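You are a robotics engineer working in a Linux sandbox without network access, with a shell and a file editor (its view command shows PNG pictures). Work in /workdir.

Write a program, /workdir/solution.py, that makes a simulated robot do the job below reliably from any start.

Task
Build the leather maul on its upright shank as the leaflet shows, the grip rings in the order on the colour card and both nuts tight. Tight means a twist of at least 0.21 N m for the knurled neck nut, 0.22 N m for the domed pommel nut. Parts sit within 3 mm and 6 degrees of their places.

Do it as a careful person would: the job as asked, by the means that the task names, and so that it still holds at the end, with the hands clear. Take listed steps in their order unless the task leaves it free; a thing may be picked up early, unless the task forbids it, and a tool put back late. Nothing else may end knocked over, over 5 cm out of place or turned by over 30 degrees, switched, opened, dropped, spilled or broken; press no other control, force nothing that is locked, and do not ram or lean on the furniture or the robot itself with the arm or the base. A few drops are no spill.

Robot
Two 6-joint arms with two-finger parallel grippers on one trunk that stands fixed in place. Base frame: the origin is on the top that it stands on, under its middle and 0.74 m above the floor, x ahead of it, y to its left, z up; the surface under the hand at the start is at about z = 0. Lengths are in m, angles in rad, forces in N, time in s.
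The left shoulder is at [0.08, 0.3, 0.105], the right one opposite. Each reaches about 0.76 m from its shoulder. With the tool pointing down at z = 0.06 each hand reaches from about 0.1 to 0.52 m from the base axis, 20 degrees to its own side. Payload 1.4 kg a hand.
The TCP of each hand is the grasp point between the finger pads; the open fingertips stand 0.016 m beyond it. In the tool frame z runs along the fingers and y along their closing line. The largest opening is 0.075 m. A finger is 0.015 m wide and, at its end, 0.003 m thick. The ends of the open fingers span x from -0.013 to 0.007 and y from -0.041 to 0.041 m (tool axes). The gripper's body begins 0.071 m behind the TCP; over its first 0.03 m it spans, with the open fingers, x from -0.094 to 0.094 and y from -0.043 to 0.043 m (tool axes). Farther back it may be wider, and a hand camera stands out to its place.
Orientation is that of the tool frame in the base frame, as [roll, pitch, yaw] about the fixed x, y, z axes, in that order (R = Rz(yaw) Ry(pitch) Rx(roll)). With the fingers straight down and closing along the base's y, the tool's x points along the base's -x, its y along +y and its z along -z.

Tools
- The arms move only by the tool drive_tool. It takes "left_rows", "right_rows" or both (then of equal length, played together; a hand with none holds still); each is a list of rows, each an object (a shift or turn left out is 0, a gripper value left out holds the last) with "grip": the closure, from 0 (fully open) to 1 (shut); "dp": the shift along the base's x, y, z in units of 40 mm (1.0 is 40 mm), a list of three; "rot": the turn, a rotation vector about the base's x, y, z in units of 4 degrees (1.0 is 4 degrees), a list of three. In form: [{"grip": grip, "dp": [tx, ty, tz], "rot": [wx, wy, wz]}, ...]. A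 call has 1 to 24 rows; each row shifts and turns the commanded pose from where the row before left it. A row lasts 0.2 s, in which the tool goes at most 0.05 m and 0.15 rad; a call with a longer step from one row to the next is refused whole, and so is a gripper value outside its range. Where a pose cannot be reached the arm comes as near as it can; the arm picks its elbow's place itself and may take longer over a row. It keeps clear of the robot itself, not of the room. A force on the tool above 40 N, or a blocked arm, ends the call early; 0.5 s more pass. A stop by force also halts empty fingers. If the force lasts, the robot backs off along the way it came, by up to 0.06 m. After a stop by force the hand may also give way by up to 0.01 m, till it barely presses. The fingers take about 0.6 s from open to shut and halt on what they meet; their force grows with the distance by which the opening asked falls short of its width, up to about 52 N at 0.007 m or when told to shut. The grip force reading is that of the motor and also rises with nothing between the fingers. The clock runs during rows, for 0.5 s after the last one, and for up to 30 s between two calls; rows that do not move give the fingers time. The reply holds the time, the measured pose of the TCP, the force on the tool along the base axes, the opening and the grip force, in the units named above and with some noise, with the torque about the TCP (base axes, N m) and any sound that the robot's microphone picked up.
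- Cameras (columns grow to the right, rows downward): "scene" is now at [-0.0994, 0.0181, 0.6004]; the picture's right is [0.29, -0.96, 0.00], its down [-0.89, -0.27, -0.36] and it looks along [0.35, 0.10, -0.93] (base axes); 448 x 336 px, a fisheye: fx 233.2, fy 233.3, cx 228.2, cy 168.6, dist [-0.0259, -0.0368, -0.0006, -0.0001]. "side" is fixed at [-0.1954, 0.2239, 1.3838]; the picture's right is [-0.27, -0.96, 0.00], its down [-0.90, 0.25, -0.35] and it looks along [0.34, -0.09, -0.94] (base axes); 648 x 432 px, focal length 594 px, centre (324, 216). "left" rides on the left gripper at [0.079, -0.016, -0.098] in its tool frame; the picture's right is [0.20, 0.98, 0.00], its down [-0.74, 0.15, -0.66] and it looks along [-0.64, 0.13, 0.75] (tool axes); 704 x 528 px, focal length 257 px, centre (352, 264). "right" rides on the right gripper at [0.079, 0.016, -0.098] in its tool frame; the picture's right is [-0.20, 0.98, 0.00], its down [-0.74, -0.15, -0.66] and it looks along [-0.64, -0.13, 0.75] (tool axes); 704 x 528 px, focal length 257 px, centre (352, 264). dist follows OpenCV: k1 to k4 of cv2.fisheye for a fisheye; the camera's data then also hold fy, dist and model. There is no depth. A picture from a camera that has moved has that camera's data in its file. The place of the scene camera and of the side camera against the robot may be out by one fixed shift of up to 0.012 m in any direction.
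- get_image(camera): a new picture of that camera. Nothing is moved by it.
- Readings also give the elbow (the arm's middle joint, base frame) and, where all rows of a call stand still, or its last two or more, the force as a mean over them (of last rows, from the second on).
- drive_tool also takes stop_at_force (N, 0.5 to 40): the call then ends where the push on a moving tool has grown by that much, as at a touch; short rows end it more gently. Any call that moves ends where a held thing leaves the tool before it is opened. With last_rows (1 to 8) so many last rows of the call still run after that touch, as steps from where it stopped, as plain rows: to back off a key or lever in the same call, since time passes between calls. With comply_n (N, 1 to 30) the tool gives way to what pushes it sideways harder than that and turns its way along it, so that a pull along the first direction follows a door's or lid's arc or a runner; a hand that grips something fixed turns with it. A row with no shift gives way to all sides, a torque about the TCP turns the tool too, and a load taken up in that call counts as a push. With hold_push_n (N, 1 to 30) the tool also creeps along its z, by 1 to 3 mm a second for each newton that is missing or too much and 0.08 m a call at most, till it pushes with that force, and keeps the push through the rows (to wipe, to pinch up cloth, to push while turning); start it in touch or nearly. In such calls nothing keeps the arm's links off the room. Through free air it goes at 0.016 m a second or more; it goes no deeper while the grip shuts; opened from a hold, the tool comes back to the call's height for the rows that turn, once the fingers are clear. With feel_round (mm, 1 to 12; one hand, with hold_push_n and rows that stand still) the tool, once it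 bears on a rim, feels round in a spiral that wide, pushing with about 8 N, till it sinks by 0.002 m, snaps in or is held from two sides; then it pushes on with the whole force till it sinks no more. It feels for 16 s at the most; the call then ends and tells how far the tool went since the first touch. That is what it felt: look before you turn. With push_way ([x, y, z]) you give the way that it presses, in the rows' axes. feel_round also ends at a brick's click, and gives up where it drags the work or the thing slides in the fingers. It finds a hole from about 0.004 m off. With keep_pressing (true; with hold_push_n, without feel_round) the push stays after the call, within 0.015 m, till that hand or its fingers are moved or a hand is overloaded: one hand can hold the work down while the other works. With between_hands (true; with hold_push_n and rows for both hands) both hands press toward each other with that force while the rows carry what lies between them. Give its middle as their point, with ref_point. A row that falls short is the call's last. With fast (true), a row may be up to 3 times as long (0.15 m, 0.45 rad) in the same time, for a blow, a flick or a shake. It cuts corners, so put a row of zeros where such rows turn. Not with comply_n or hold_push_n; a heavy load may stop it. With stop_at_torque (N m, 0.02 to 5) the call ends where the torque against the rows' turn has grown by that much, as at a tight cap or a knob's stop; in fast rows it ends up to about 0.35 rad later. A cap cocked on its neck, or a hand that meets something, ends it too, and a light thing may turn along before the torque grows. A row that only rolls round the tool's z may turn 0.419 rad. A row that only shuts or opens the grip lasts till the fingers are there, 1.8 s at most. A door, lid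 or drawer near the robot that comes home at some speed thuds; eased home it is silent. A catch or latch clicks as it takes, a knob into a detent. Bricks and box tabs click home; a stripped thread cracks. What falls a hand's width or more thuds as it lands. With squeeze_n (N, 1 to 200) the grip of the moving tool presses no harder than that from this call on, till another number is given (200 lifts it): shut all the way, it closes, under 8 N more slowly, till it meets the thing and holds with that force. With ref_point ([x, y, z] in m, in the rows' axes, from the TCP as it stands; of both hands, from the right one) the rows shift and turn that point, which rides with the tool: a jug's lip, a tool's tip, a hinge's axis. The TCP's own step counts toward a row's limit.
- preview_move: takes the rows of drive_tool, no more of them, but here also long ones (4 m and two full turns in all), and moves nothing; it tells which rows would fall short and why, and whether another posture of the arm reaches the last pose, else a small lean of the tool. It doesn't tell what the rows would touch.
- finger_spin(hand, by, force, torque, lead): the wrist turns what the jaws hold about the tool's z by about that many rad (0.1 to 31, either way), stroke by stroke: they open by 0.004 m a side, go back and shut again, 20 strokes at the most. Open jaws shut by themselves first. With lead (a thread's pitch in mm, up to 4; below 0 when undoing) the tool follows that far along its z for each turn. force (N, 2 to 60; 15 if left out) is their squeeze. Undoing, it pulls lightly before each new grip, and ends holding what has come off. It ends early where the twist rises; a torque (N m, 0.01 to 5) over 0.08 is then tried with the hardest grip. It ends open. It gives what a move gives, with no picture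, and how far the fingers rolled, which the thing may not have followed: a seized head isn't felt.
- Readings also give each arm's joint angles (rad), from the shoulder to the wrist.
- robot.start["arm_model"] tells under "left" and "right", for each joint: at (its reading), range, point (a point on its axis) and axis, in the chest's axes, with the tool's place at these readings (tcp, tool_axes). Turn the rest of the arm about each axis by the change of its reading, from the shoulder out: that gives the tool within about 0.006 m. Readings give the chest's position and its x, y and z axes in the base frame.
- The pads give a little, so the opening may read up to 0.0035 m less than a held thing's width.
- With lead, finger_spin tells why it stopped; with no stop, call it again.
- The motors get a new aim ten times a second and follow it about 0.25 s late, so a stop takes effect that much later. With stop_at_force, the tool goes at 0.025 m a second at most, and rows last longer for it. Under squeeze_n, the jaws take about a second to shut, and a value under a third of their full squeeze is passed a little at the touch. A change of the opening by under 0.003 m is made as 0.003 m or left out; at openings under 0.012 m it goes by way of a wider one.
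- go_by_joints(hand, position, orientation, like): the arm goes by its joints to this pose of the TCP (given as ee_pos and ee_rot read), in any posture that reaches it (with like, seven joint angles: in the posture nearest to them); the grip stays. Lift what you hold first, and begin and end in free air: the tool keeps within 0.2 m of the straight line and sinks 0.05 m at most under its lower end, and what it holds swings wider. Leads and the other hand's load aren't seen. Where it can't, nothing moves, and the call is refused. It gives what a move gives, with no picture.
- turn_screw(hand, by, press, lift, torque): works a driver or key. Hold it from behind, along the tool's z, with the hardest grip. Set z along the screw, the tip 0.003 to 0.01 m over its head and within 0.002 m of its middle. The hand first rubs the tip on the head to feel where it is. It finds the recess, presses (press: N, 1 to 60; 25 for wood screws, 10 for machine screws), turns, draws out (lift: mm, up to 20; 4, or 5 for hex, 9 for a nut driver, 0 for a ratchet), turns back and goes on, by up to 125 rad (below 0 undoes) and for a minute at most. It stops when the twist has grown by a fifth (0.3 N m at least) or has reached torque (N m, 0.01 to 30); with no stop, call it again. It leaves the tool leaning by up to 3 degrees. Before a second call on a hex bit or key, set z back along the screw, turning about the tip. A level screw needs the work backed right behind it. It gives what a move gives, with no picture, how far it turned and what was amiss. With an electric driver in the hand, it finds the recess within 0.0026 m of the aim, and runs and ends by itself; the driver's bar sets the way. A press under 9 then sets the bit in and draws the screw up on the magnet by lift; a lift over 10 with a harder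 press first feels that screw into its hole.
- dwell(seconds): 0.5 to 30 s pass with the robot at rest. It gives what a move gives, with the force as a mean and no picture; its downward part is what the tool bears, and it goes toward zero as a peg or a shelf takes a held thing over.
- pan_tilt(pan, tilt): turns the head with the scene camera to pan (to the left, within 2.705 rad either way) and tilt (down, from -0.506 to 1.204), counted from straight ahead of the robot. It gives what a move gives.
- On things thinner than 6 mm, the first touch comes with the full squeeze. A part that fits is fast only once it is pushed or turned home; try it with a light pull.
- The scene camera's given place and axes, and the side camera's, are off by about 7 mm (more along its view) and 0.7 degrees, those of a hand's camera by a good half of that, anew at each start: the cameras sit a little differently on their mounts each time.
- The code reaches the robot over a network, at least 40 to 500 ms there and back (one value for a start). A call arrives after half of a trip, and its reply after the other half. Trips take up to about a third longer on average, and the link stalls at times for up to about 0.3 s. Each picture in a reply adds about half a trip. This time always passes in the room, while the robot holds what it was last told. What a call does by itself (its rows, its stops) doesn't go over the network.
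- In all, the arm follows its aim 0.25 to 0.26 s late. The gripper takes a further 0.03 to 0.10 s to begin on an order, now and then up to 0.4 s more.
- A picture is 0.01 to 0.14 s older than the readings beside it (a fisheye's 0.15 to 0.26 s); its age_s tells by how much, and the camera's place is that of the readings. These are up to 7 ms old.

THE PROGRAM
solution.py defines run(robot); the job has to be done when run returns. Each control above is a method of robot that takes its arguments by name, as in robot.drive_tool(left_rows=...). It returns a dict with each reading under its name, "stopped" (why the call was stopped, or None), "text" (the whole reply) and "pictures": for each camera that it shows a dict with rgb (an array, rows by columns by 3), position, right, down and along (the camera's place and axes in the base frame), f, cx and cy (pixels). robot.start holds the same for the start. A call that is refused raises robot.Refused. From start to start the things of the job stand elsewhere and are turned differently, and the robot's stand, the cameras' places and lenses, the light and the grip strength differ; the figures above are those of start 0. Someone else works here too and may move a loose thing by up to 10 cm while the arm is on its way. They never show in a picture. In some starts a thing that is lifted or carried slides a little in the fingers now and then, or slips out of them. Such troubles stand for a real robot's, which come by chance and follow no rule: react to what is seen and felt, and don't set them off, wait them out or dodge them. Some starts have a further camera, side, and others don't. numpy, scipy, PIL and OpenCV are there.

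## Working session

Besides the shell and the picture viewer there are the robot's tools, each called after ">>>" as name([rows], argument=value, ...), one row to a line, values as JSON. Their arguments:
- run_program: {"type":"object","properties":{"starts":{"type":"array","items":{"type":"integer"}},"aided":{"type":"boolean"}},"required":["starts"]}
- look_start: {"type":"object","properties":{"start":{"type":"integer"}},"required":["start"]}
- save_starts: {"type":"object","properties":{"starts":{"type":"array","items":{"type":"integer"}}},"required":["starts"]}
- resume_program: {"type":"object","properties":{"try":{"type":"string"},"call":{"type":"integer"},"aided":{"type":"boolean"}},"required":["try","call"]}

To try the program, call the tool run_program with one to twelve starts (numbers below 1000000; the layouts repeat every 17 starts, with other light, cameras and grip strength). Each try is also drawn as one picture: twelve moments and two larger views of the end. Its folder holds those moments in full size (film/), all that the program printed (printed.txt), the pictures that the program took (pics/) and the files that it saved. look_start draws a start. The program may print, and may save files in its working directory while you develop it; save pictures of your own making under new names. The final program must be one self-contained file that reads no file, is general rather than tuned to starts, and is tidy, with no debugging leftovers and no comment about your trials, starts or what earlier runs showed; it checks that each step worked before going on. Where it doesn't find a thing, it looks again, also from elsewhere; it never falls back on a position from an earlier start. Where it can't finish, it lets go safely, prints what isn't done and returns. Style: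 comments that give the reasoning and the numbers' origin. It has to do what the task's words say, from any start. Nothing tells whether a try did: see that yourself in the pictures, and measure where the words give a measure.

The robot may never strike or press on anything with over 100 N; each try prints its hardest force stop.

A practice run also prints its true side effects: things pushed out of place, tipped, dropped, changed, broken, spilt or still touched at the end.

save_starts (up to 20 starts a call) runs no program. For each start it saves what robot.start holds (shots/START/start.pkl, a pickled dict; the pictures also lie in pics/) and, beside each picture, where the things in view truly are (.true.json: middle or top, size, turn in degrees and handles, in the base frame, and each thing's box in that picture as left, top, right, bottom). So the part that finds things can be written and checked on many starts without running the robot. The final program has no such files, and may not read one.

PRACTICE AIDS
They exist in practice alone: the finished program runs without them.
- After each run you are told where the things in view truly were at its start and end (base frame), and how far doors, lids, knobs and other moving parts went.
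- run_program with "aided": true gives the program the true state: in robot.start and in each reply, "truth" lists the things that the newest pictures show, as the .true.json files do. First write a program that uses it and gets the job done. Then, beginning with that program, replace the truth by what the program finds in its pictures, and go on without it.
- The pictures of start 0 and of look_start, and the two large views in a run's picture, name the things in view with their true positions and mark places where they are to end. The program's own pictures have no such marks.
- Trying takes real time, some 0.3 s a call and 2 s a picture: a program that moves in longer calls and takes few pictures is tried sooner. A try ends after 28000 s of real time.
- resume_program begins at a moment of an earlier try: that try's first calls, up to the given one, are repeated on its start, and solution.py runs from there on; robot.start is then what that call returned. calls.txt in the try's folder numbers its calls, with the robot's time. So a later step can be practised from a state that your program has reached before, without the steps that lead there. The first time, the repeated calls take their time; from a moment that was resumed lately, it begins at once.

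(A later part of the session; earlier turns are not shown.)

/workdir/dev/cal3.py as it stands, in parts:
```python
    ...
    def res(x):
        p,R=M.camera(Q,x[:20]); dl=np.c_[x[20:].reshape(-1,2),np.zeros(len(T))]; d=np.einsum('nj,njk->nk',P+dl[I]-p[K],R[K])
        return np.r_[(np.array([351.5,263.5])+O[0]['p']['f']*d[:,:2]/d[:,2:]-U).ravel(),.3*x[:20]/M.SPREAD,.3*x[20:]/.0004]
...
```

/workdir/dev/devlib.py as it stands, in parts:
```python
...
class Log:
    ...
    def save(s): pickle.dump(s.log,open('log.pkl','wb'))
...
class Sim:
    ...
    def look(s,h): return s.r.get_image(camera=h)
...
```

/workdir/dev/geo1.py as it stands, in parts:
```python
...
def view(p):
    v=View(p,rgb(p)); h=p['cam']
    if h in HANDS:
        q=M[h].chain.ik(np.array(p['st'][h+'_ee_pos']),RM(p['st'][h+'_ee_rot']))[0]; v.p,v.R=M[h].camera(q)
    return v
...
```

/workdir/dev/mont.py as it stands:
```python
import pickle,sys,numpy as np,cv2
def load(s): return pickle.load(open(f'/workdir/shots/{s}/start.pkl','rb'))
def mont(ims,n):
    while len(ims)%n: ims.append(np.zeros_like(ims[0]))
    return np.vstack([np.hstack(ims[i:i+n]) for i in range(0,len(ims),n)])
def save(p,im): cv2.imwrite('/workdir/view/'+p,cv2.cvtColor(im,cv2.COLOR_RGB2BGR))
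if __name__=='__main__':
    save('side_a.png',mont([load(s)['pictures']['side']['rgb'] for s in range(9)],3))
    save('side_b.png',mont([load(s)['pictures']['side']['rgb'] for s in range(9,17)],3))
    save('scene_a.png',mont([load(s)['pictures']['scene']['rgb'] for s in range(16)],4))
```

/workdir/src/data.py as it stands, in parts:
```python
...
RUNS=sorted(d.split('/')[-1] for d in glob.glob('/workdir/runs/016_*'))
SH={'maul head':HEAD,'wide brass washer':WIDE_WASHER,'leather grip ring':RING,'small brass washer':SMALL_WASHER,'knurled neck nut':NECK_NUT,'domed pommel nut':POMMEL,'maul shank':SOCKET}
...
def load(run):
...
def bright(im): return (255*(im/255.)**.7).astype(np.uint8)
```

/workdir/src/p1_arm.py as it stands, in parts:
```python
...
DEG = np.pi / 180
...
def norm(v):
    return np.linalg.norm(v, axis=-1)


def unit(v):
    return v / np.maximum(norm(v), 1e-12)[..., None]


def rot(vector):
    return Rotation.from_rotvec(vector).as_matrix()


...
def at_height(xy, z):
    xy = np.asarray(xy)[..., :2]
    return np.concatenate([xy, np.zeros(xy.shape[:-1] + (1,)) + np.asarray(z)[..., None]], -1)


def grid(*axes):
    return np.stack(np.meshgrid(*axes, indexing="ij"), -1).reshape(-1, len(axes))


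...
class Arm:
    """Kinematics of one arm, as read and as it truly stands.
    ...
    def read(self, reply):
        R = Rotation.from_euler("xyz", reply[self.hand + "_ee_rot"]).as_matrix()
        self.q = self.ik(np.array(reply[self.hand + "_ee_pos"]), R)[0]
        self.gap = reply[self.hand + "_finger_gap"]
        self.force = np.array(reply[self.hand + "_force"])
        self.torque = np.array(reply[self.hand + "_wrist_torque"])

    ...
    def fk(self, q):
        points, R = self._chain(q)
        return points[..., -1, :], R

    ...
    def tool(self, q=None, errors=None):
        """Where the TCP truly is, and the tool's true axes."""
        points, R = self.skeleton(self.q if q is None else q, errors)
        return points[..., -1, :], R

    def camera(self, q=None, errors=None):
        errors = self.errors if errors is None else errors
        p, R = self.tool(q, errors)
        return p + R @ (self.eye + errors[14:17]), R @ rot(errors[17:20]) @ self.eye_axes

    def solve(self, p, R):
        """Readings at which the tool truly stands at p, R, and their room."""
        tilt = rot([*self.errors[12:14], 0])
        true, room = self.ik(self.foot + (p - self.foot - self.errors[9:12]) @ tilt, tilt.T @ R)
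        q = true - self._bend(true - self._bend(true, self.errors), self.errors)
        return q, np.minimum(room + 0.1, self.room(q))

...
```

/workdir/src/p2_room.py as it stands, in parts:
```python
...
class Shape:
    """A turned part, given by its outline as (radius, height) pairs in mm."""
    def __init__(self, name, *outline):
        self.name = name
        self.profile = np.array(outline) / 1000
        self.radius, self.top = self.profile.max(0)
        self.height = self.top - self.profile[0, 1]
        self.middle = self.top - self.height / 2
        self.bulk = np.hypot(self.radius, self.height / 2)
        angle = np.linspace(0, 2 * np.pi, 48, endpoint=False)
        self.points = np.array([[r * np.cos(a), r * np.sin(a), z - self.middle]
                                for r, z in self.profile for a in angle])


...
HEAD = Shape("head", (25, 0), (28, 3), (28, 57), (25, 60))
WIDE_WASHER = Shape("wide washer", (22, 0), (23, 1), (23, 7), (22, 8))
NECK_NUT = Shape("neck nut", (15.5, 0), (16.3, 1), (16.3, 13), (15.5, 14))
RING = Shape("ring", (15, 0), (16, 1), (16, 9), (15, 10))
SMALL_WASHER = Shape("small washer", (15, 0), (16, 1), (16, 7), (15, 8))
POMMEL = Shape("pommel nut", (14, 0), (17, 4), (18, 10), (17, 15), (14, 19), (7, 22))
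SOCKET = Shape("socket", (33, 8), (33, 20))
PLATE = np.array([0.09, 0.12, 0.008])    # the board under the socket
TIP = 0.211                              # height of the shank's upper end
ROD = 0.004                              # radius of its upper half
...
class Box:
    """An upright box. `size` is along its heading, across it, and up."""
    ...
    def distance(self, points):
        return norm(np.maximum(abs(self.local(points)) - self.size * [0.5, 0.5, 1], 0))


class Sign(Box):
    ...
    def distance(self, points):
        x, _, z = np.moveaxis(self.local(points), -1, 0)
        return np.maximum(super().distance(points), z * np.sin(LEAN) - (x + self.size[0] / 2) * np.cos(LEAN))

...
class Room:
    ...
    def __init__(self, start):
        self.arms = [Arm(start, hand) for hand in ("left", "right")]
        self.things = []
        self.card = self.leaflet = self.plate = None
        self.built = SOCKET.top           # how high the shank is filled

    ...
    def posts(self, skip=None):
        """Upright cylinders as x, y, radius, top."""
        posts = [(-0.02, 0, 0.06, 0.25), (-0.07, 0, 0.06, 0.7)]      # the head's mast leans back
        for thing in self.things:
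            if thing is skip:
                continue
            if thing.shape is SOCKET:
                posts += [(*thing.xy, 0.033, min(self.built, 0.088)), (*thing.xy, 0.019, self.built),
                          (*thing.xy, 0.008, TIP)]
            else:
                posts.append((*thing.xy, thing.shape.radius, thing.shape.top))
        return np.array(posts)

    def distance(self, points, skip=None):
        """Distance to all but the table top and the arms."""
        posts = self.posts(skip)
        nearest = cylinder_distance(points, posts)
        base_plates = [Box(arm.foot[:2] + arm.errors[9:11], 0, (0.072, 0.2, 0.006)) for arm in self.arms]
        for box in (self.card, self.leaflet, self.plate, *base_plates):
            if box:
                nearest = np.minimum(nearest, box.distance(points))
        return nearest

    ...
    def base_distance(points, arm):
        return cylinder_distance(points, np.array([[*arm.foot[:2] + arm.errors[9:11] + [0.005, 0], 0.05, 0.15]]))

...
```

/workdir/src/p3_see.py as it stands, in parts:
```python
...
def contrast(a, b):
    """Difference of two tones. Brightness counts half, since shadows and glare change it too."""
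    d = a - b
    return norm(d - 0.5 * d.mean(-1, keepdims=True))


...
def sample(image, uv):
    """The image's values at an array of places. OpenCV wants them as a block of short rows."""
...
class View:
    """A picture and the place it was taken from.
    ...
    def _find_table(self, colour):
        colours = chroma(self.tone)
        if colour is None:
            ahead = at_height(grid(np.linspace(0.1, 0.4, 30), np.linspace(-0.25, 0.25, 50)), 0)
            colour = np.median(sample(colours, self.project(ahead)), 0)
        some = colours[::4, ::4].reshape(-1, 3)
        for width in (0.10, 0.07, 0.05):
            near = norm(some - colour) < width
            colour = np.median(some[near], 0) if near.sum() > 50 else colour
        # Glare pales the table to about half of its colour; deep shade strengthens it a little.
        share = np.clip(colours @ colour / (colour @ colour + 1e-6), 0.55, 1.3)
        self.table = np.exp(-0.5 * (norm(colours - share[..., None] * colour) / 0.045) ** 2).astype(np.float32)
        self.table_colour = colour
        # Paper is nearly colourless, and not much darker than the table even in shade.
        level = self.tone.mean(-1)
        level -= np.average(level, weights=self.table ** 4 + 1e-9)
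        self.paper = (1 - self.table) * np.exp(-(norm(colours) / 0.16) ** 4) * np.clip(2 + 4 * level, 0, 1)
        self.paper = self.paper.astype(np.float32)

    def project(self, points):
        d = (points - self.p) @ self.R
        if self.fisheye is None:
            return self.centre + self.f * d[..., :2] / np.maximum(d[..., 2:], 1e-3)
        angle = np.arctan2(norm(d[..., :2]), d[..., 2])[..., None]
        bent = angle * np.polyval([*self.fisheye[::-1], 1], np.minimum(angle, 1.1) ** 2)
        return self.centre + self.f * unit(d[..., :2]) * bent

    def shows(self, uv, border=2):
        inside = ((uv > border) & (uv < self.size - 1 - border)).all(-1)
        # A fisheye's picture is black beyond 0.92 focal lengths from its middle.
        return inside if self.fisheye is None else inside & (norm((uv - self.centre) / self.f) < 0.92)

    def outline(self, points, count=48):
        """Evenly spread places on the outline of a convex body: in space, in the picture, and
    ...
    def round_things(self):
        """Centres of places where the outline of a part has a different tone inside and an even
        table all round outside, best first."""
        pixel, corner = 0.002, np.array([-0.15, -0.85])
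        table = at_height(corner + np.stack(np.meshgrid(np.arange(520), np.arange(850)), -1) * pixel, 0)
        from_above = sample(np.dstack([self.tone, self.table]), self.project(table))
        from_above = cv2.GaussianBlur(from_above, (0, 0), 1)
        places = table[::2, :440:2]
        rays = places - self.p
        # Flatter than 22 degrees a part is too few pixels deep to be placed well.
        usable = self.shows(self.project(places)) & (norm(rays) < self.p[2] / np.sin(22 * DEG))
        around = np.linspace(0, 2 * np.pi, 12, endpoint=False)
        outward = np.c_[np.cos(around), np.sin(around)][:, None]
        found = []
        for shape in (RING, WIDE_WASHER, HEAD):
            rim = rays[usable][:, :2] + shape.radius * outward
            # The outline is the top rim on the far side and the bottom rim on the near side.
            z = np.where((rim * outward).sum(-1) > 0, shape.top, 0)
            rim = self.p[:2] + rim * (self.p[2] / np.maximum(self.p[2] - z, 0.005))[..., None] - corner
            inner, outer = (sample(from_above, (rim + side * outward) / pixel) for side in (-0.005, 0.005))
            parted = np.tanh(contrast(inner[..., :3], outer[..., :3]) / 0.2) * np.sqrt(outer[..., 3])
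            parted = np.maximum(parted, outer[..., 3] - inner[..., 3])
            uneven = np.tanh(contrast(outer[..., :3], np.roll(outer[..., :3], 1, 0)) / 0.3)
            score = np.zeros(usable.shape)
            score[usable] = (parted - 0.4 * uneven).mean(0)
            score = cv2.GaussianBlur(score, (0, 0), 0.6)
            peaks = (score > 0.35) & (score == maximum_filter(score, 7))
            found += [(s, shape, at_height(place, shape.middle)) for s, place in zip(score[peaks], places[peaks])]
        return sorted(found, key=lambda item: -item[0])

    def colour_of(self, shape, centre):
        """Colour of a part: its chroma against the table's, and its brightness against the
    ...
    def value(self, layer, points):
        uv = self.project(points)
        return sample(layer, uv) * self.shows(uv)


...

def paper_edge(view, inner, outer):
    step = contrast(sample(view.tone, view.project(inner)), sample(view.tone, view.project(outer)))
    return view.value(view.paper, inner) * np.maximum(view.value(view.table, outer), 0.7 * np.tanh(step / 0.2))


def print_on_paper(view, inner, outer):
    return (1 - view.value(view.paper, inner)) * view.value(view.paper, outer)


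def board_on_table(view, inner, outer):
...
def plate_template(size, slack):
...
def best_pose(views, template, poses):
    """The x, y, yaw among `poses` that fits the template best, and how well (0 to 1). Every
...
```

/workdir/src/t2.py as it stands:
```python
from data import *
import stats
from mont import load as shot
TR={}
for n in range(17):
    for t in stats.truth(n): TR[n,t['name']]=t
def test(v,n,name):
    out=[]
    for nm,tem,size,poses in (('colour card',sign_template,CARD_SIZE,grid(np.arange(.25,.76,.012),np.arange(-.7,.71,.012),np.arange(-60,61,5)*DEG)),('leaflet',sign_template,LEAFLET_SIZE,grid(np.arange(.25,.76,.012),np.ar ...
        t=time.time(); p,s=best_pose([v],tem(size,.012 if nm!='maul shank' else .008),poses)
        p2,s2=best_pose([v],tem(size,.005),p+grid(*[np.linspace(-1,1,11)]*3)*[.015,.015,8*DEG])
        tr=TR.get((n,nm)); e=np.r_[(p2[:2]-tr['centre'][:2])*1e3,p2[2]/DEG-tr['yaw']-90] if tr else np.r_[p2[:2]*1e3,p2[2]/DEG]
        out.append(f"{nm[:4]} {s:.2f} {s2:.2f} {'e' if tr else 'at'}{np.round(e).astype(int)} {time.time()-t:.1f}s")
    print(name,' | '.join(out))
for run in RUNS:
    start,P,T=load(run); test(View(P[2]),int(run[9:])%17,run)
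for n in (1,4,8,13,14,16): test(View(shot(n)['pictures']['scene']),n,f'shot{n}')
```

View /workdir/view/a.png

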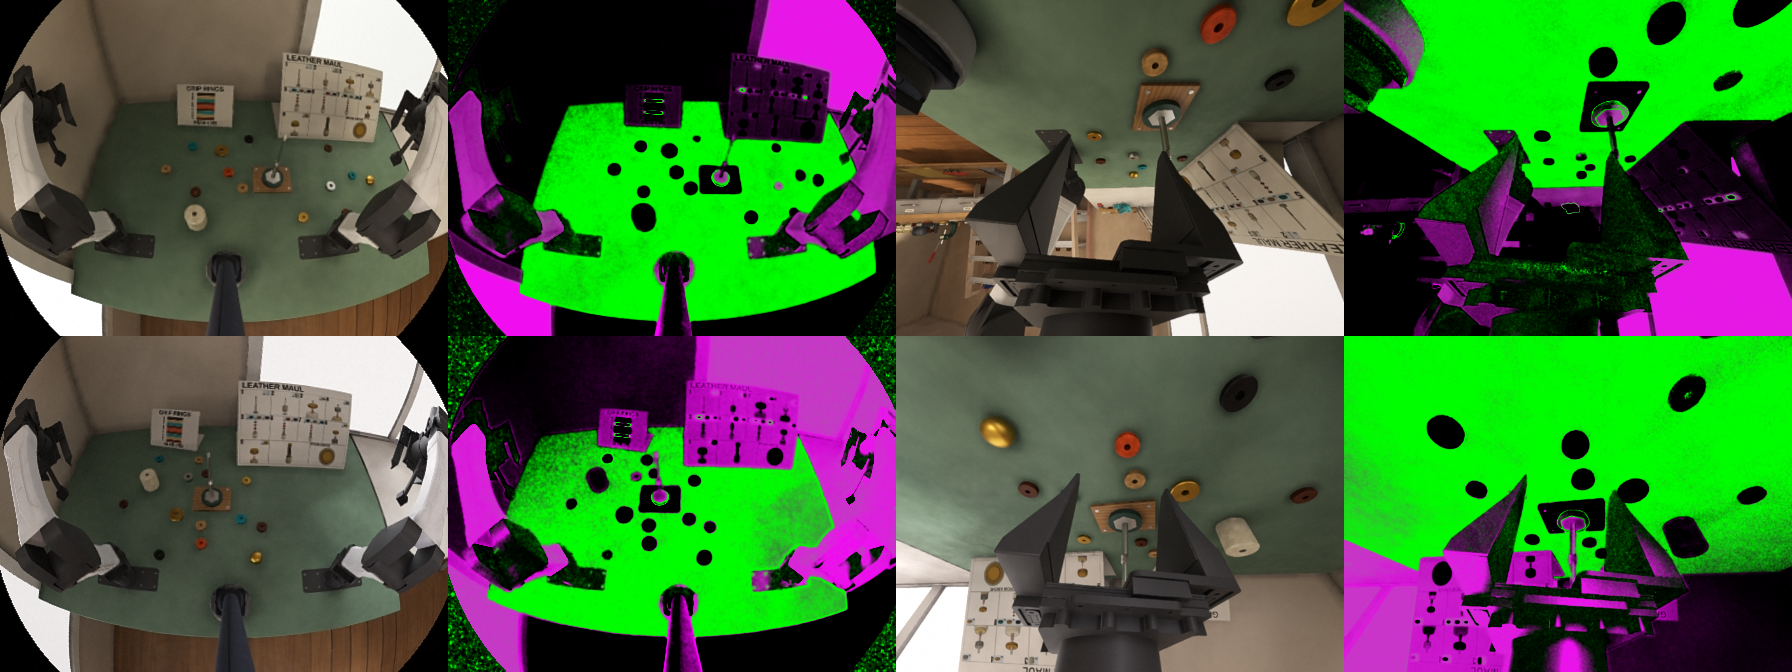

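```bash
cd /workdir/src
python3 - <<'EOF'
s=open('p3_see.py').read()
s=s.replace("np.exp(-(norm(colours) / 0.16) ** 4)","np.exp(-(norm(colours) / 0.32) ** 4)").replace("# Paper is nearly colourless, and","# Paper has no more colour than warm light gives it, and is")
s=s.replace('''def paper_edge(view, inner, outer):
    step = contrast(sample(view.tone, view.project(inner)), sample(view.tone, view.project(outer)))
    return view.value(view.paper, inner) * np.maximum(view.value(view.table, outer), 0.7 * np.tanh(step / 0.2))


def print_on_paper(view, inner, outer):
    return (1 - view.value(view.paper, inner)) * view.value(view.paper, outer)
''','''def paper_edge(view, inner, outer):
    step = contrast(sample(view.tone, view.project(inner)), sample(view.tone, view.project(outer)))
    return view.value(view.paper, inner) * np.maximum(view.value(view.table, outer), 0.7 * np.tanh(step / 0.2))


def print_on_paper(view, inner, outer):
    step = contrast(sample(view.tone, view.project(inner)), sample(view.tone, view.project(outer)))
    return np.tanh(step / 0.4) * view.value(view.paper, outer)
''')
open('p3_see.py','w').write(s)
s=open('p2_room.py').read()
s=s.replace("Box(arm.foot[:2] + arm.errors[9:11], 0,","Box(arm.foot[:2], 0,").replace("[[*arm.foot[:2] + arm.errors[9:11] + [0.005, 0], 0.05, 0.15]]","[[*arm.foot[:2], 0.05, 0.15]]")
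s=s.replace('''        for thing in self.things:
            if thing is skip:
                continue
            if thing.shape is SOCKET:
                posts += [(*thing.xy, 0.033, min(self.built, 0.088)), (*thing.xy, 0.019, self.built),
                          (*thing.xy, 0.008, TIP)]
            else:
                posts.append((*thing.xy, thing.shape.radius, thing.shape.top))
''','''        posts += [(*thing.xy, thing.shape.radius, thing.shape.top) for thing in self.things if thing is not skip]
        if self.plate and skip is not self.plate:
            # Socket and head, the grip, and the rod with the 3 mm that it can lean.
            posts += [(*self.plate.xy, 0.033, min(self.built, 0.088)), (*self.plate.xy, 0.019, self.built),
                      (*self.plate.xy, ROD + 0.003, TIP)]
''').replace('''SOCKET = Shape("socket", (33, 8), (33, 20))
''','''SHAPES = (HEAD, WIDE_WASHER, NECK_NUT, RING, SMALL_WASHER, POMMEL)
''').replace("SOCKET.top","SOCKET_TOP").replace('''TIP = 0.211 ''','''SOCKET_TOP = 0.020
TIP = 0.211 ''').replace('''        self.radius, self.top = self.profile.max(0)
        self.height = self.top - self.profile[0, 1]
        self.middle = self.top - self.height / 2
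''','''        self.radius, self.height = self.profile.max(0)
        self.middle = self.height / 2
''').replace("shape.top","shape.height")
open('p2_room.py','w').write(s)
s=open('p3_see.py').read().replace("shape.top","shape.height"); open('p3_see.py','w').write(s)
EOF
cat > p4_map.py <<'EOF'
from p3_see import *  # build


# ---------------------------------------------------------------------------- the map

class Sighting:
    """One part in one picture: for each shape, where its centre would be in the camera's axes
    and how well its outline fits."""

    def __init__(self, view, shape, centre):
        self.arm, self.q = view.arm, view.arm and view.q
        self.centres, self.fits = np.ones((len(SHAPES), 3)), np.zeros(len(SHAPES))
        ray, self.merit = centre - view.p, np.zeros(len(SHAPES))
        for i, other in enumerate(SHAPES):
            if (other is HEAD) == (shape is HEAD):
                found, self.fits[i] = view.fit(other, view.p + ray * np.sqrt(other.bulk / shape.bulk * other.radius / shape.radius), 0.003)
                self.centres[i] = (found - view.p) @ view.R
        self.judge(view.p, view.R)
        best = np.argmax(self.merit)
        self.shape, self.ray = SHAPES[best], unit(self.centres[best])
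        self.colour = view.colour_of(self.shape, view.p + view.R @ self.centres[best])

    def judge(self, eye, axes):
        """A shape has merit if its outline fits and its size in the picture puts it on the table."""
        drop = (eye[2] - np.array([shape.middle for shape in SHAPES]))
        self.size_error = np.log(np.maximum(-(self.centres @ axes[2]), 1e-3) / drop)
        self.merit = self.fits - np.log1p((self.size_error / 0.1) ** 2) / 4
        self.range = drop[3] / max(-unit(self.centres[np.argmax(self.merit)]) @ axes[2], 0.1)

    def place(self, eye, axes):
        ray = axes @ self.ray
        return (eye + ray * (eye[2] - self.shape.middle) / max(-ray[2], 0.1))[:2]


class Thing:
    """A loose part on the table."""

    def __init__(self, xy, shape, doubt):
        self.xy, self.shape = xy, shape
        self.anchor, self.doubt = xy, doubt
        self.sightings = []
        self.misses = 0


class Map(Room):
    """The room as the cameras find it. The parts on the table serve as landmarks, from which
    the true kinematics of both arms are estimated along with the parts' places."""

    def __init__(self, start):
        super().__init__(start)
        self.landmarks = []               # the things, and those that have since left their place
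        self.table_colour = None
        self.looks = {arm: 0 for arm in self.arms}

    def sightings(self, view):
        found, arms = [], self.arms
        for score, shape, centre in view.round_things():
            if score < 0.45 or any(norm(centre[:2] - s.place(view.p, view.R)) < s.shape.radius + shape.radius * 0.7 for s in found):
                continue
            centre, fit = view.fit(shape, centre)
            if fit < 0.3 or not view.shows(view.outline(shape.points + centre)[1], 0).all():
                continue
            sighting = Sighting(view, shape, centre)
            sighting.score = score
            if sighting.merit.max() > 0.45:
                found.append(sighting)
        return found

    def add_overview(self, view):
        """The head's camera is too coarse to tell parts apart, but shows where to look."""
        for sighting in self.sightings(view):
            xy = sighting.place(view.p, view.R)
            if self.distance(at_height(xy, 0.005)[None])[0] > 0.015:
                self.add(Thing(xy, sighting.shape, 0.03))

    def add(self, thing):
        self.things.append(thing)
        self.landmarks.append(thing)

    def match(self, view, sightings):
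        """The thing that each sighting shows, or None. Until an arm is calibrated its camera is
        turned by an unknown few degrees, so the turn that explains the most is taken."""
        if not sightings or not self.things:
            return [None] * len(sightings)
        doubt = max(5 * 0.6 ** self.looks[view.arm], 0.4) * DEG
        turns = grid(*[np.linspace(-2, 2, 15)] * 3)
        rays = np.array([s.ray for s in sightings]) @ np.swapaxes(rot(turns * doubt) @ view.R, 1, 2)
        toward = np.array([at_height(t.xy, t.shape.middle) for t in self.things]) - view.p
        vague = np.array([0.002 if t.sightings else 0.008 for t in self.things])
        miss = cdist(rays.reshape(-1, 3), unit(toward)).reshape(*rays.shape[:2], -1)
        miss /= np.hypot(0.35 * doubt, vague / norm(toward))
        best = miss[np.argmax(np.exp(-0.5 * miss.min(2) ** 2).sum(1) - 0.15 * (turns ** 2).sum(1))]
        things = [None] * len(sightings)
        for i, j in zip(*linear_sum_assignment(np.minimum(best, 2.5))):
            if best[i, j] < 2.5:
                things[i] = self.things[j]
        return things

    def add_look(self, view):
        """Take in a hand's picture; returns the things seen in it."""
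        sightings = self.sightings(view)
        things = self.match(view, sightings)
        for sighting, thing in zip(sightings, things):
            if thing:
                thing.sightings.append(sighting)
        self.looks[view.arm] += sum(map(bool, things)) >= 3
        self.adjust()
        view.p, view.R = view.arm.camera(view.q)
        seen = []
        for sighting, thing in zip(sightings, things):
            if not thing or sighting not in thing.sightings:
                thing = self.discover(view, sighting, seen)
            if thing:
                thing.misses = 0
                seen.append(thing)
        return seen

    def discover(self, view, sighting, seen):
        sighting.judge(view.p, view.R)
        xy = sighting.place(view.p, view.R)
        if sighting.merit.max() < 0.6 or sighting.score < 0.55:
            return None
        thing = Thing(xy, sighting.shape, 0.1)
        thing.sightings.append(sighting)
        # Two parts cannot share a place: the one that was here has been moved, or was misplaced.
        self.things = [t for t in self.things if norm(t.xy - xy) > 0.025]
        self.add(thing)
        return thing

    def adjust(self):
        """Least squares over all sightings for the arms' errors and the landmarks' places."""
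        count = len(Arm.SPREAD)
        x = np.concatenate([arm.errors for arm in self.arms] + [t.xy for t in self.landmarks])
        prior = np.concatenate([np.zeros(2 * count)] + [t.anchor for t in self.landmarks])
        stiffness = np.concatenate([Arm.SPREAD] * 2 + [[t.doubt] * 2 for t in self.landmarks]) ** -2.0
        heights = np.array([t.shape.middle for t in self.landmarks])
        jobs = []
        for k, arm in enumerate(self.arms):
            pairs = [(i, s) for i, t in enumerate(self.landmarks) for s in t.sightings if s.arm is arm]
            if pairs:
                index = np.array([i for i, _ in pairs])
                rays = np.array([unit(s.centres[SHAPES.index(self.landmarks[i].shape)]) if s.fits[SHAPES.index(self.landmarks[i].shape)] > .3 else s.ray for i, s in pairs])
                jobs.append((arm, k * count, pairs, index, np.array([s.q for _, s in pairs]), rays))

        def misses(arm, errors, places, q, rays):
            eye, axes = arm.camera(q, errors)
            return unit(np.einsum("nj,njk->nk", places - eye, axes)) - rays

        for _ in range(8):
            normal, pull = np.diag(stiffness), stiffness * (prior - x)
            for arm, first, pairs, index, q, rays in jobs:
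                errors = x[first:first + count]
                places = at_height(x[2 * count:].reshape(-1, 2), heights)[index]
                miss = misses(arm, errors, places, q, rays)
                slopes = np.zeros(miss.shape + x.shape)
                for i, step in enumerate(1e-6 * np.eye(count)):
                    slopes[..., first + i] = (misses(arm, errors + step, places, q, rays) - miss) / 1e-6
                for i, step in enumerate(1e-6 * np.eye(3)[:2]):
                    slopes[np.arange(len(q)), :, 2 * count + 2 * index + i] = (misses(arm, errors, places + step, q, rays) - miss) / 1e-6
                # A sighting is good to half a pixel, 0.002 rad; those far outside the rest count less.
                scale = np.maximum(0.003, 2 * np.median(norm(miss)))
                weight = np.repeat(0.002 ** -2 / (1 + (norm(miss) / scale) ** 2), 3)
                slopes = slopes.reshape(-1, len(x))
                normal += (slopes.T * weight) @ slopes
                pull -= (slopes.T * weight) @ miss.ravel()
                for (_, sighting), off in zip(pairs, norm(miss)):
                    sighting.off = off
            step = np.linalg.solve(normal, pull)
            x += step
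            if abs(step).max() < 1e-5:
                break
        for k, arm in enumerate(self.arms):
            arm.errors = x[k * count:(k + 1) * count]
        for thing, xy in zip(self.landmarks, x[2 * count:].reshape(-1, 2)):
            thing.xy = xy
            thing.sightings = [s for s in thing.sightings if s.off < 0.015]
        for thing in self.things:
            for sighting in thing.sightings:
                sighting.judge(*sighting.arm.camera(sighting.q))
            if thing.sightings:
                thing.shape = SHAPES[np.argmax(sum(s.merit / s.range ** 2 for s in thing.sightings))]
EOF
cat > t3.py <<'EOF'
from data import *
from p4_map import *
OUT={}
def survey(run,verbose=False):
    start,P,T=load(run); m=Map(start); A={a.hand:a for a in m.arms}; v=View(P[2]); m.table_colour=v.table_colour
    p,s=best_pose([v],plate_template(PLATE,.008),grid(np.arange(.12,.55,.008),np.arange(-.5,.51,.008),np.arange(-90,90,15)*DEG)); m.plate=Box(p[:2],p[2],PLATE)
    m.add_overview(v); n0=len(m.things); t=time.time(); ns=[]
    q0={a:a.q.copy() for a in m.arms}
    for p in P[3:]:
        for a in m.arms: a.read(p['st'])
        v=View(p,A[p['cam']],m.table_colour); nl=len(m.landmarks); seen=m.add_look(v); ns.append(f"{len(seen)}"+'+'*(len(m.landmarks)-nl))
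    TT=[t_ for t_ in T if t_['name'] in SH and 'shank' not in t_['name']]; X=np.array([t_['centre'][:2] for t_ in TT])
    Y=np.array([t_.xy for t_ in m.things]); d=cdist(Y,X); j=d.argmin(1); ok=(d.min(1)<.035)&np.array([len(t_.sightings)>0 for t_ in m.things])
    e=Y[ok]-X[j[ok]]; c=X[j[ok]]-X[j[ok]].mean(0); em=e.mean(0); e=e-em; w=(c[:,0]*e[:,1]-c[:,1]*e[:,0]).sum()/(c**2).sum(); e-=w*c[:,::-1]*[-1,1]; sc=(c*e).sum()/(c**2).sum()
    offs=np.array([s.off for t_ in m.landmarks for s in t_.sightings])*257
    print(run,'hints',n0,' '.join(ns),f'| {time.time()-t:.0f}s found {len(set(j[ok]))} of {len(m.things)} shift',em*1e3,f'turn {w/DEG:.1f} scale {sc*100:.2f}% rms {np.sqrt((e**2).mean())*1e3:.2f} px {np.median(offs):.2f} {np.percentile(offs,95):.2f}')
    print('    wrong',[(SH[TT[k]['name']].name,t_.shape.name,len(t_.sightings)) for t_,k,o in zip(m.things,j,ok) if o and SH[TT[k]['name']] is not t_.shape],'false',[(t_.xy.round(2).tolist(),len(t_.sightings)) for t_,o,dd in zip(m.things,ok,d.min(1)) if dd>.035])
    if verbose:
      for a in m.arms: print('    ',a.errors[:9]/DEG,a.errors[9:12]*1e3,a.errors[12:14]/DEG,a.errors[14:17]*1e3,a.errors[17:]/DEG,'start',(a.tool(q0[a])[0]-a.fk(q0[a])[0]-[*em,0])*1e3)
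    OUT[run]=(m,[(t_,TT[k]) for t_,k,o in zip(m.things,j,ok) if o]); return m
if __name__=='__main__':
    for run in RUNS: survey(run,True)
    pickle.dump(OUT,open('/tmp/maps.pkl','wb'))
EOF
export OMP_NUM_THREADS=1; python3 t2.py | sed 's/| maul.*/ /' ; python3 t3.py
```

```text
Traceback (most recent call last):
  File "/workdir/src/t2.py", line 1, in <module>
    from data import *
  File "/workdir/src/data.py", line 7, in <module>
    SH={'maul head':HEAD,'wide brass washer':WIDE_WASHER,'leather grip ring':RING,'small brass washer':SMALL_WASHER,'knurled neck nut':NECK_NUT,'domed pommel nut':POMMEL,'maul shank':SOCKET}
                                                                                                                                                                                       ^^^^^^
NameError: name 'SOCKET' is not defined
Traceback (most recent call last):
  File "/workdir/src/t3.py", line 1, in <module>
    from data import *
  File "/workdir/src/data.py", line 7, in <module>
    SH={'maul head':HEAD,'wide brass washer':WIDE_WASHER,'leather grip ring':RING,'small brass washer':SMALL_WASHER,'knurled neck nut':NECK_NUT,'domed pommel nut':POMMEL,'maul shank':SOCKET}
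                                                                                                                                                                                       ^^^^^^
NameError: name 'SOCKET' is not defined
```

```bash
cd /workdir/src; sed -i "s/'maul shank':SOCKET/'maul shank':None/" data.py; export OMP_NUM_THREADS=1; python3 t2.py | sed 's/| maul.*/ /' ; python3 t3.py
```

```text
016_start102 colo 0.72 0.66 e[14 10  0] 0.6s | leaf 0.73 0.62 e[14 -3 -1] 0.7s  
016_start103 colo 0.79 0.72 e[-1 -4  0] 0.6s | leaf 0.80 0.67 e[-1 -4  1] 0.7s  
016_start106 colo 0.62 0.60 e[ 1 -6  0] 0.6s | leaf 0.67 0.57 at[601 -40   2] 0.7s  
016_start107 colo 0.75 0.70 e[-13 -22   0] 0.6s | leaf 0.77 0.69 e[-14 -13   0] 0.7s  
016_start110 colo 0.76 0.69 e[-6 11  0] 0.6s | leaf 0.75 0.58 at[ 586 -412    2] 0.6s  
016_start112 colo 0.71 0.67 e[ -4 -15   0] 0.5s | leaf 0.83 0.71 e[-5 -7 -3] 0.6s  
016_start115 colo 0.70 0.67 at[565  83   8] 0.6s | leaf 0.68 0.59 e[-11  21   1] 0.6s  
016_start116 colo 0.67 0.61 e[ 9 -9  2] 0.5s | leaf 0.74 0.52 at[601 -58  -2] 0.6s  
016_start118 colo 0.70 0.66 at[544  77  -3] 0.5s | leaf 0.76 0.66 e[-17   8   0] 0.6s  
shot1 colo 0.61 0.54 e[-1 14  1] 0.5s | leaf 0.70 0.61 e[-10  17   1] 0.7s  
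shot4 colo 0.54 0.49 e[ -77 -903    5] 0.5s | leaf 0.73 0.66 at[580 -37   0] 0.7s  
shot8 colo 0.62 0.60 e[-3 -1  3] 0.5s | leaf 0.47 0.39 at[ 496 -421  -49] 0.6s  
shot13 colo 0.72 0.64 at[592  50   7] 0.5s | leaf 0.50 0.37 e[-38  -3 -45] 0.7s  
shot14 colo 0.41 0.35 e[ -87 -579   10] 0.6s | leaf 0.63 0.61 at[583 -52   0] 0.7s  
shot16 colo 0.72 0.67 at[577  89  -3] 0.5s | leaf 0.50 0.45 e[ 43 227 -10] 0.6s  
016_start102 hints 11 4 7 8+ 5++++ 10+ 6+ 6+ 7 9 2 4 8+ 7 6 | 5s found 13 of 14 shift [4.8  1.15] turn -0.4 scale 0.16% rms 1.15 px 0.28 1.69
    wrong [('ring', 'small washer', 1), ('ring', 'small washer', 4), ('neck nut', 'small washer', 1)] false []
     [ 0.74  0.3  -0.37  2.81  2.61  1.84  0.05  0.04  0.52] [21.45  3.8  -3.38] [ 0.6  -1.08] [ 5.33  2.03 -1.21] [ 0.07 -0.04 -0.03] start [ 3.92 -0.33  2.29]
     [-0.6  -0.9   1.14  3.65  0.31 -0.92  0.07 -0.01 -0.19] [20.17  1.78 -5.23] [-0.32 -0.52] [-0.14 -0.74 -4.15] [ 0.52 -0.07  0.  ] start [-5.16 -3.76 -0.48]
016_start103 hints 14 9 6 7 0 7 8 4 10 12 2 10 4 1 8 | 5s found 14 of 14 shift [ 0.42 -2.69] turn 0.0 scale 0.29% rms 0.68 px 0.29 1.01
    wrong [('ring', 'small washer', 8), ('ring', 'small washer', 7), ('pommel nut', 'neck nut', 7), ('ring', 'small washer', 7), ('ring', 'small washer', 6), ('neck nut', 'ring', 4)] false []
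     [-0.26 -0.18  0.08  2.61 -0.55  2.55  0.05  0.11 -0.01] [14.32 -3.24 -2.16] [ 0.58 -0.5 ] [-3.4 -1.7 -2.7] [-0.12 -0.18  0.05] start [-0.64  0.86 -0.08]
     [ 0.41  0.35  1.13  0.54  0.6   3.37  0.02 -0.07  0.4 ] [ 7.77 -4.75  1.42] [ 0.31 -0.58] [-6.77 -0.45  5.97] [-0.03  0.19  0.02] start [ 0.98  0.5  -0.38]
016_start106 hints 12 11++ 4 10 2+ 0 9++ 4 8 10 7 5 4 6 4 | 5s found 14 of 14 shift [ 5.49 -1.33] turn -0.5 scale 0.99% rms 2.09 px 0.26 0.75
    wrong [('ring', 'small washer', 4), ('ring', 'small washer', 8), ('ring', 'small washer', 9), ('neck nut', 'small washer', 3), ('ring', 'small washer', 8), ('ring', 'small washer', 3), ('ring', 'small washer', 3)] false []
     [ 0.26  0.96  0.23 -0.9   1.68 -1.94 -0.01 -0.08 -0.36] [ 3.36  5.45 -2.18] [ 0.35 -0.53] [-6.68  1.96  5.53] [-0.29  0.23 -0.03] start [ 1.34  1.29 -4.15]
     [-0.34 -1.03  0.3   3.07  1.01 -0.84  0.05  0.08 -0.31] [13.83  3.49 -6.65] [-0.41 -0.27] [  5.4    4.08 -14.92] [ 0.09 -0.08 -0.06] start [-7.68  0.12 -1.05]
016_start107 hints 14 8 7 8 5 1 8 7 7 5 2+ 4 10 0 6 | 4s found 14 of 14 shift [ -4.09 -11.79] turn 0.4 scale 0.42% rms 0.90 px 0.34 1.17
    wrong [('ring', 'small washer', 8), ('ring', 'small washer', 6), ('ring', 'small washer', 5), ('ring', 'small washer', 6), ('neck nut', 'ring', 2)] false []
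     [ 0.36 -0.31  0.76 -1.16  0.21  0.41  0.02  0.12  0.29] [ -3.53 -13.75   0.36] [-0.09 -0.32] [ 3.19 -2.02 -4.03] [0.02 0.31 0.03] start [-0.62  0.03 -2.78]
     [-0.54 -0.39 -0.34 -1.93 -0.02 -3.64  0.07  0.09  0.03] [-12.56  -6.9   -1.11] [-0.18 -0.72] [-6.14 -2.26  4.77] [-0.63  0.38 -0.  ] start [-2.13 -0.66  0.26]
016_start110 hints 14 4 8 8 4 6 4+ 4 7 6 4 8 3 1+ 8 | 4s found 14 of 16 shift [-1.55 16.1 ] turn 0.1 scale 1.01% rms 1.84 px 0.31 2.03
    wrong [('ring', 'small washer', 8)] false [([0.34, -0.63], 0), ([0.53, -0.69], 0)]
     [ 0.23 -0.64  1.04 -1.42  0.03  1.59  0.05 -0.01  0.17] [-7.42 14.06 -2.49] [ 0.27 -0.84] [ 0.37 -0.46  2.29] [-0.25  0.37  0.02] start [-5.54 -0.09 -0.9 ]
     [-0.09 -0.1  -0.3   0.91 -1.15 -0.29  0.02 -0.29 -0.31] [-3.93 13.67 -3.51] [-0.09  0.03] [ 0.87 -3.13 -4.77] [0.09 0.03 0.05] start [0.19 0.4  2.59]
016_start112 hints 14 9 10 6 10 4 7 2 10 8 6 10 2 1 8 | 5s found 14 of 14 shift [ 5.72 -6.49] turn 0.4 scale 0.34% rms 1.10 px 0.29 1.84
    wrong [('ring', 'small washer', 6), ('ring', 'small washer', 8), ('ring', 'small washer', 6), ('ring', 'small washer', 8), ('ring', 'small washer', 3), ('ring', 'small washer', 7), ('ring', 'small washer', 9), ('neck nut', 'small washer', 5)] false []
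     [-0.12 -0.52  0.5  -2.6  -1.56  1.99  0.05  0.05  0.08] [ -2.81 -11.03   0.31] [ 0.26 -0.21] [ 3.54 -3.82 -9.02] [-0.07 -0.12  0.07] start [-1.06  0.22 -2.41]
     [-0.26  0.32  0.6  -2.95 -1.77 -4.43  0.05  0.11 -0.17] [ 0.78 -6.77  1.19] [-0.33 -0.91] [-1.75 -1.79 -6.06] [-0.18 -0.08 -0.01] start [ 1.32  0.57 -3.96]
016_start115 hints 14 5 8 8 5 8 6+ 7 12 6 2 3 7 1 5 | 5s found 14 of 15 shift [-8.23  7.95] turn 0.4 scale 0.60% rms 1.50 px 0.31 1.03
    wrong [('ring', 'small washer', 5), ('ring', 'small washer', 2), ('neck nut', 'small washer', 2)] false [([0.35, -0.64], 0)]
     [ 0.2  -0.91  1.33  2.67 -0.68 -0.88  0.08 -0.07  0.28] [ 1.9   3.23 -3.71] [ 0.06 -0.41] [ 2.75 -1.05 -2.01] [-0.34 -0.02  0.  ] start [-5.73 -2.3  -0.92]
     [ 0.    0.57  0.28  1.83 -0.94 -0.68  0.05 -0.04 -0.45] [ 2.58  6.58 -3.72] [-0.15 -0.98] [-2.72  1.28 -2.61] [-0.12 -0.16 -0.03] start [ 0.96  1.08 -1.97]
016_start116 hints 12 9 3 11+ 5 5+ 9+ 6 9 6 5 7 7 11+ 3 | 5s found 14 of 14 shift [  2.5 -11.7] turn -0.4 scale 0.33% rms 1.23 px 0.37 1.60
    wrong [('ring', 'small washer', 9), ('ring', 'small washer', 6), ('ring', 'small washer', 9), ('ring', 'small washer', 9), ('neck nut', 'ring', 1)] false []
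     [-0.36  0.24 -0.12  3.6   0.9   0.96  0.04  0.15  0.11] [22.64 -8.99 -6.23] [ 0.17 -0.79] [-3.54  1.29 -2.48] [ 0.29  0.02 -0.01] start [ 1.18 -1.42 -3.18]
     [ 0.32 -1.4   0.43 -0.44  0.88 -2.7   0.09  0.17 -0.32] [ 5.54 -5.06 -4.57] [-0.29 -0.7 ] [-0.17 -0.44  3.57] [ 0.49  0.13 -0.01] start [-1.55  4.46 -1.69]
016_start118 hints 14 8 6+ 6 7 8 7 2 6 6 11 4 4 7 1 | 5s found 14 of 15 shift [-1.97  4.36] turn 0.3 scale 0.12% rms 0.84 px 0.33 1.51
    wrong [('neck nut', 'small washer', 3), ('ring', 'small washer', 7), ('ring', 'small washer', 9), ('pommel nut', 'neck nut', 1), ('ring', 'small washer', 4), ('ring', 'small washer', 4)] false [([0.36, -0.68], 0)]
     [ 0.23  0.13  0.15 -0.65  0.64 -0.02  0.05 -0.04 -0.08] [-5.32  1.72 -4.26] [ 0.29 -0.93] [-2.25  2.93 -2.78] [-0.19  0.11 -0.04] start [-2.32 -3.79 -2.16]
     [-0.33 -0.34  0.72 -3.97 -0.69  4.51  0.05 -0.09 -0.09] [-16.22   1.01  -1.31] [-0.13 -0.29] [-1.29 -1.61 -1.28] [0.29 0.39 0.06] start [ 0.82  0.42 -3.6 ]
```

```bash
cd /workdir/src; cat > t4.py <<'EOF'
from data import *
from p4_map import *
import t3
# close crops with the true shape fitted
rows={s:[] for s in SHAPES}
for run in RUNS[1:6]:
    start,P,T=load(run); m=t3.pickle.load(open('/tmp/maps.pkl','rb'))[run]; A={a.hand:a for a in m[0].arms}
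    for p in P[3:]:
        v=View(p,A[p['cam']],m[0].table_colour)
        for th,tr in m[1]:
            sh=SH[tr['name']]; c=at_height(th.xy,sh.middle); d=norm(c-v.p)
            if any(norm(s.q-v.q)<1e-6 for s in th.sightings) and d<.36:
                c2,g=v.fit(sh,c,.003); uv=v.outline(sh.points+c2)[1]; w=np.ptp(uv,axis=0).max()*1.3; k=170/w; o=uv.mean(0)-w/2
                im=cv2.warpAffine(bright(p['rgb']),np.array([[k,0,-o[0]*k],[0,k,-o[1]*k]]),(170,170),flags=cv2.INTER_CUBIC)
                for u in (uv-o)*k: cv2.circle(im,np.int32(u*16),12,(255,0,255),-1,cv2.LINE_AA,4)
                im=im[::-1,::-1].copy(); cv2.putText(im,f"{g:.2f} {norm(c2-v.p)/d:.3f} d{d:.2f}",(2,12),0,.42,(255,255,0),1); rows[sh].append((d,im))
ims=[]
for sh in SHAPES:
    R=sorted(rows[sh],key=lambda x:x[0]); n=18 if sh is RING else 9
    ims+=[R[int(i*len(R)/n*.8)][1] for i in range(n)]
save('a.png',mont(ims,9))
EOF
export OMP_NUM_THREADS=1; python3 t4.py
```

```text
(no output)
```

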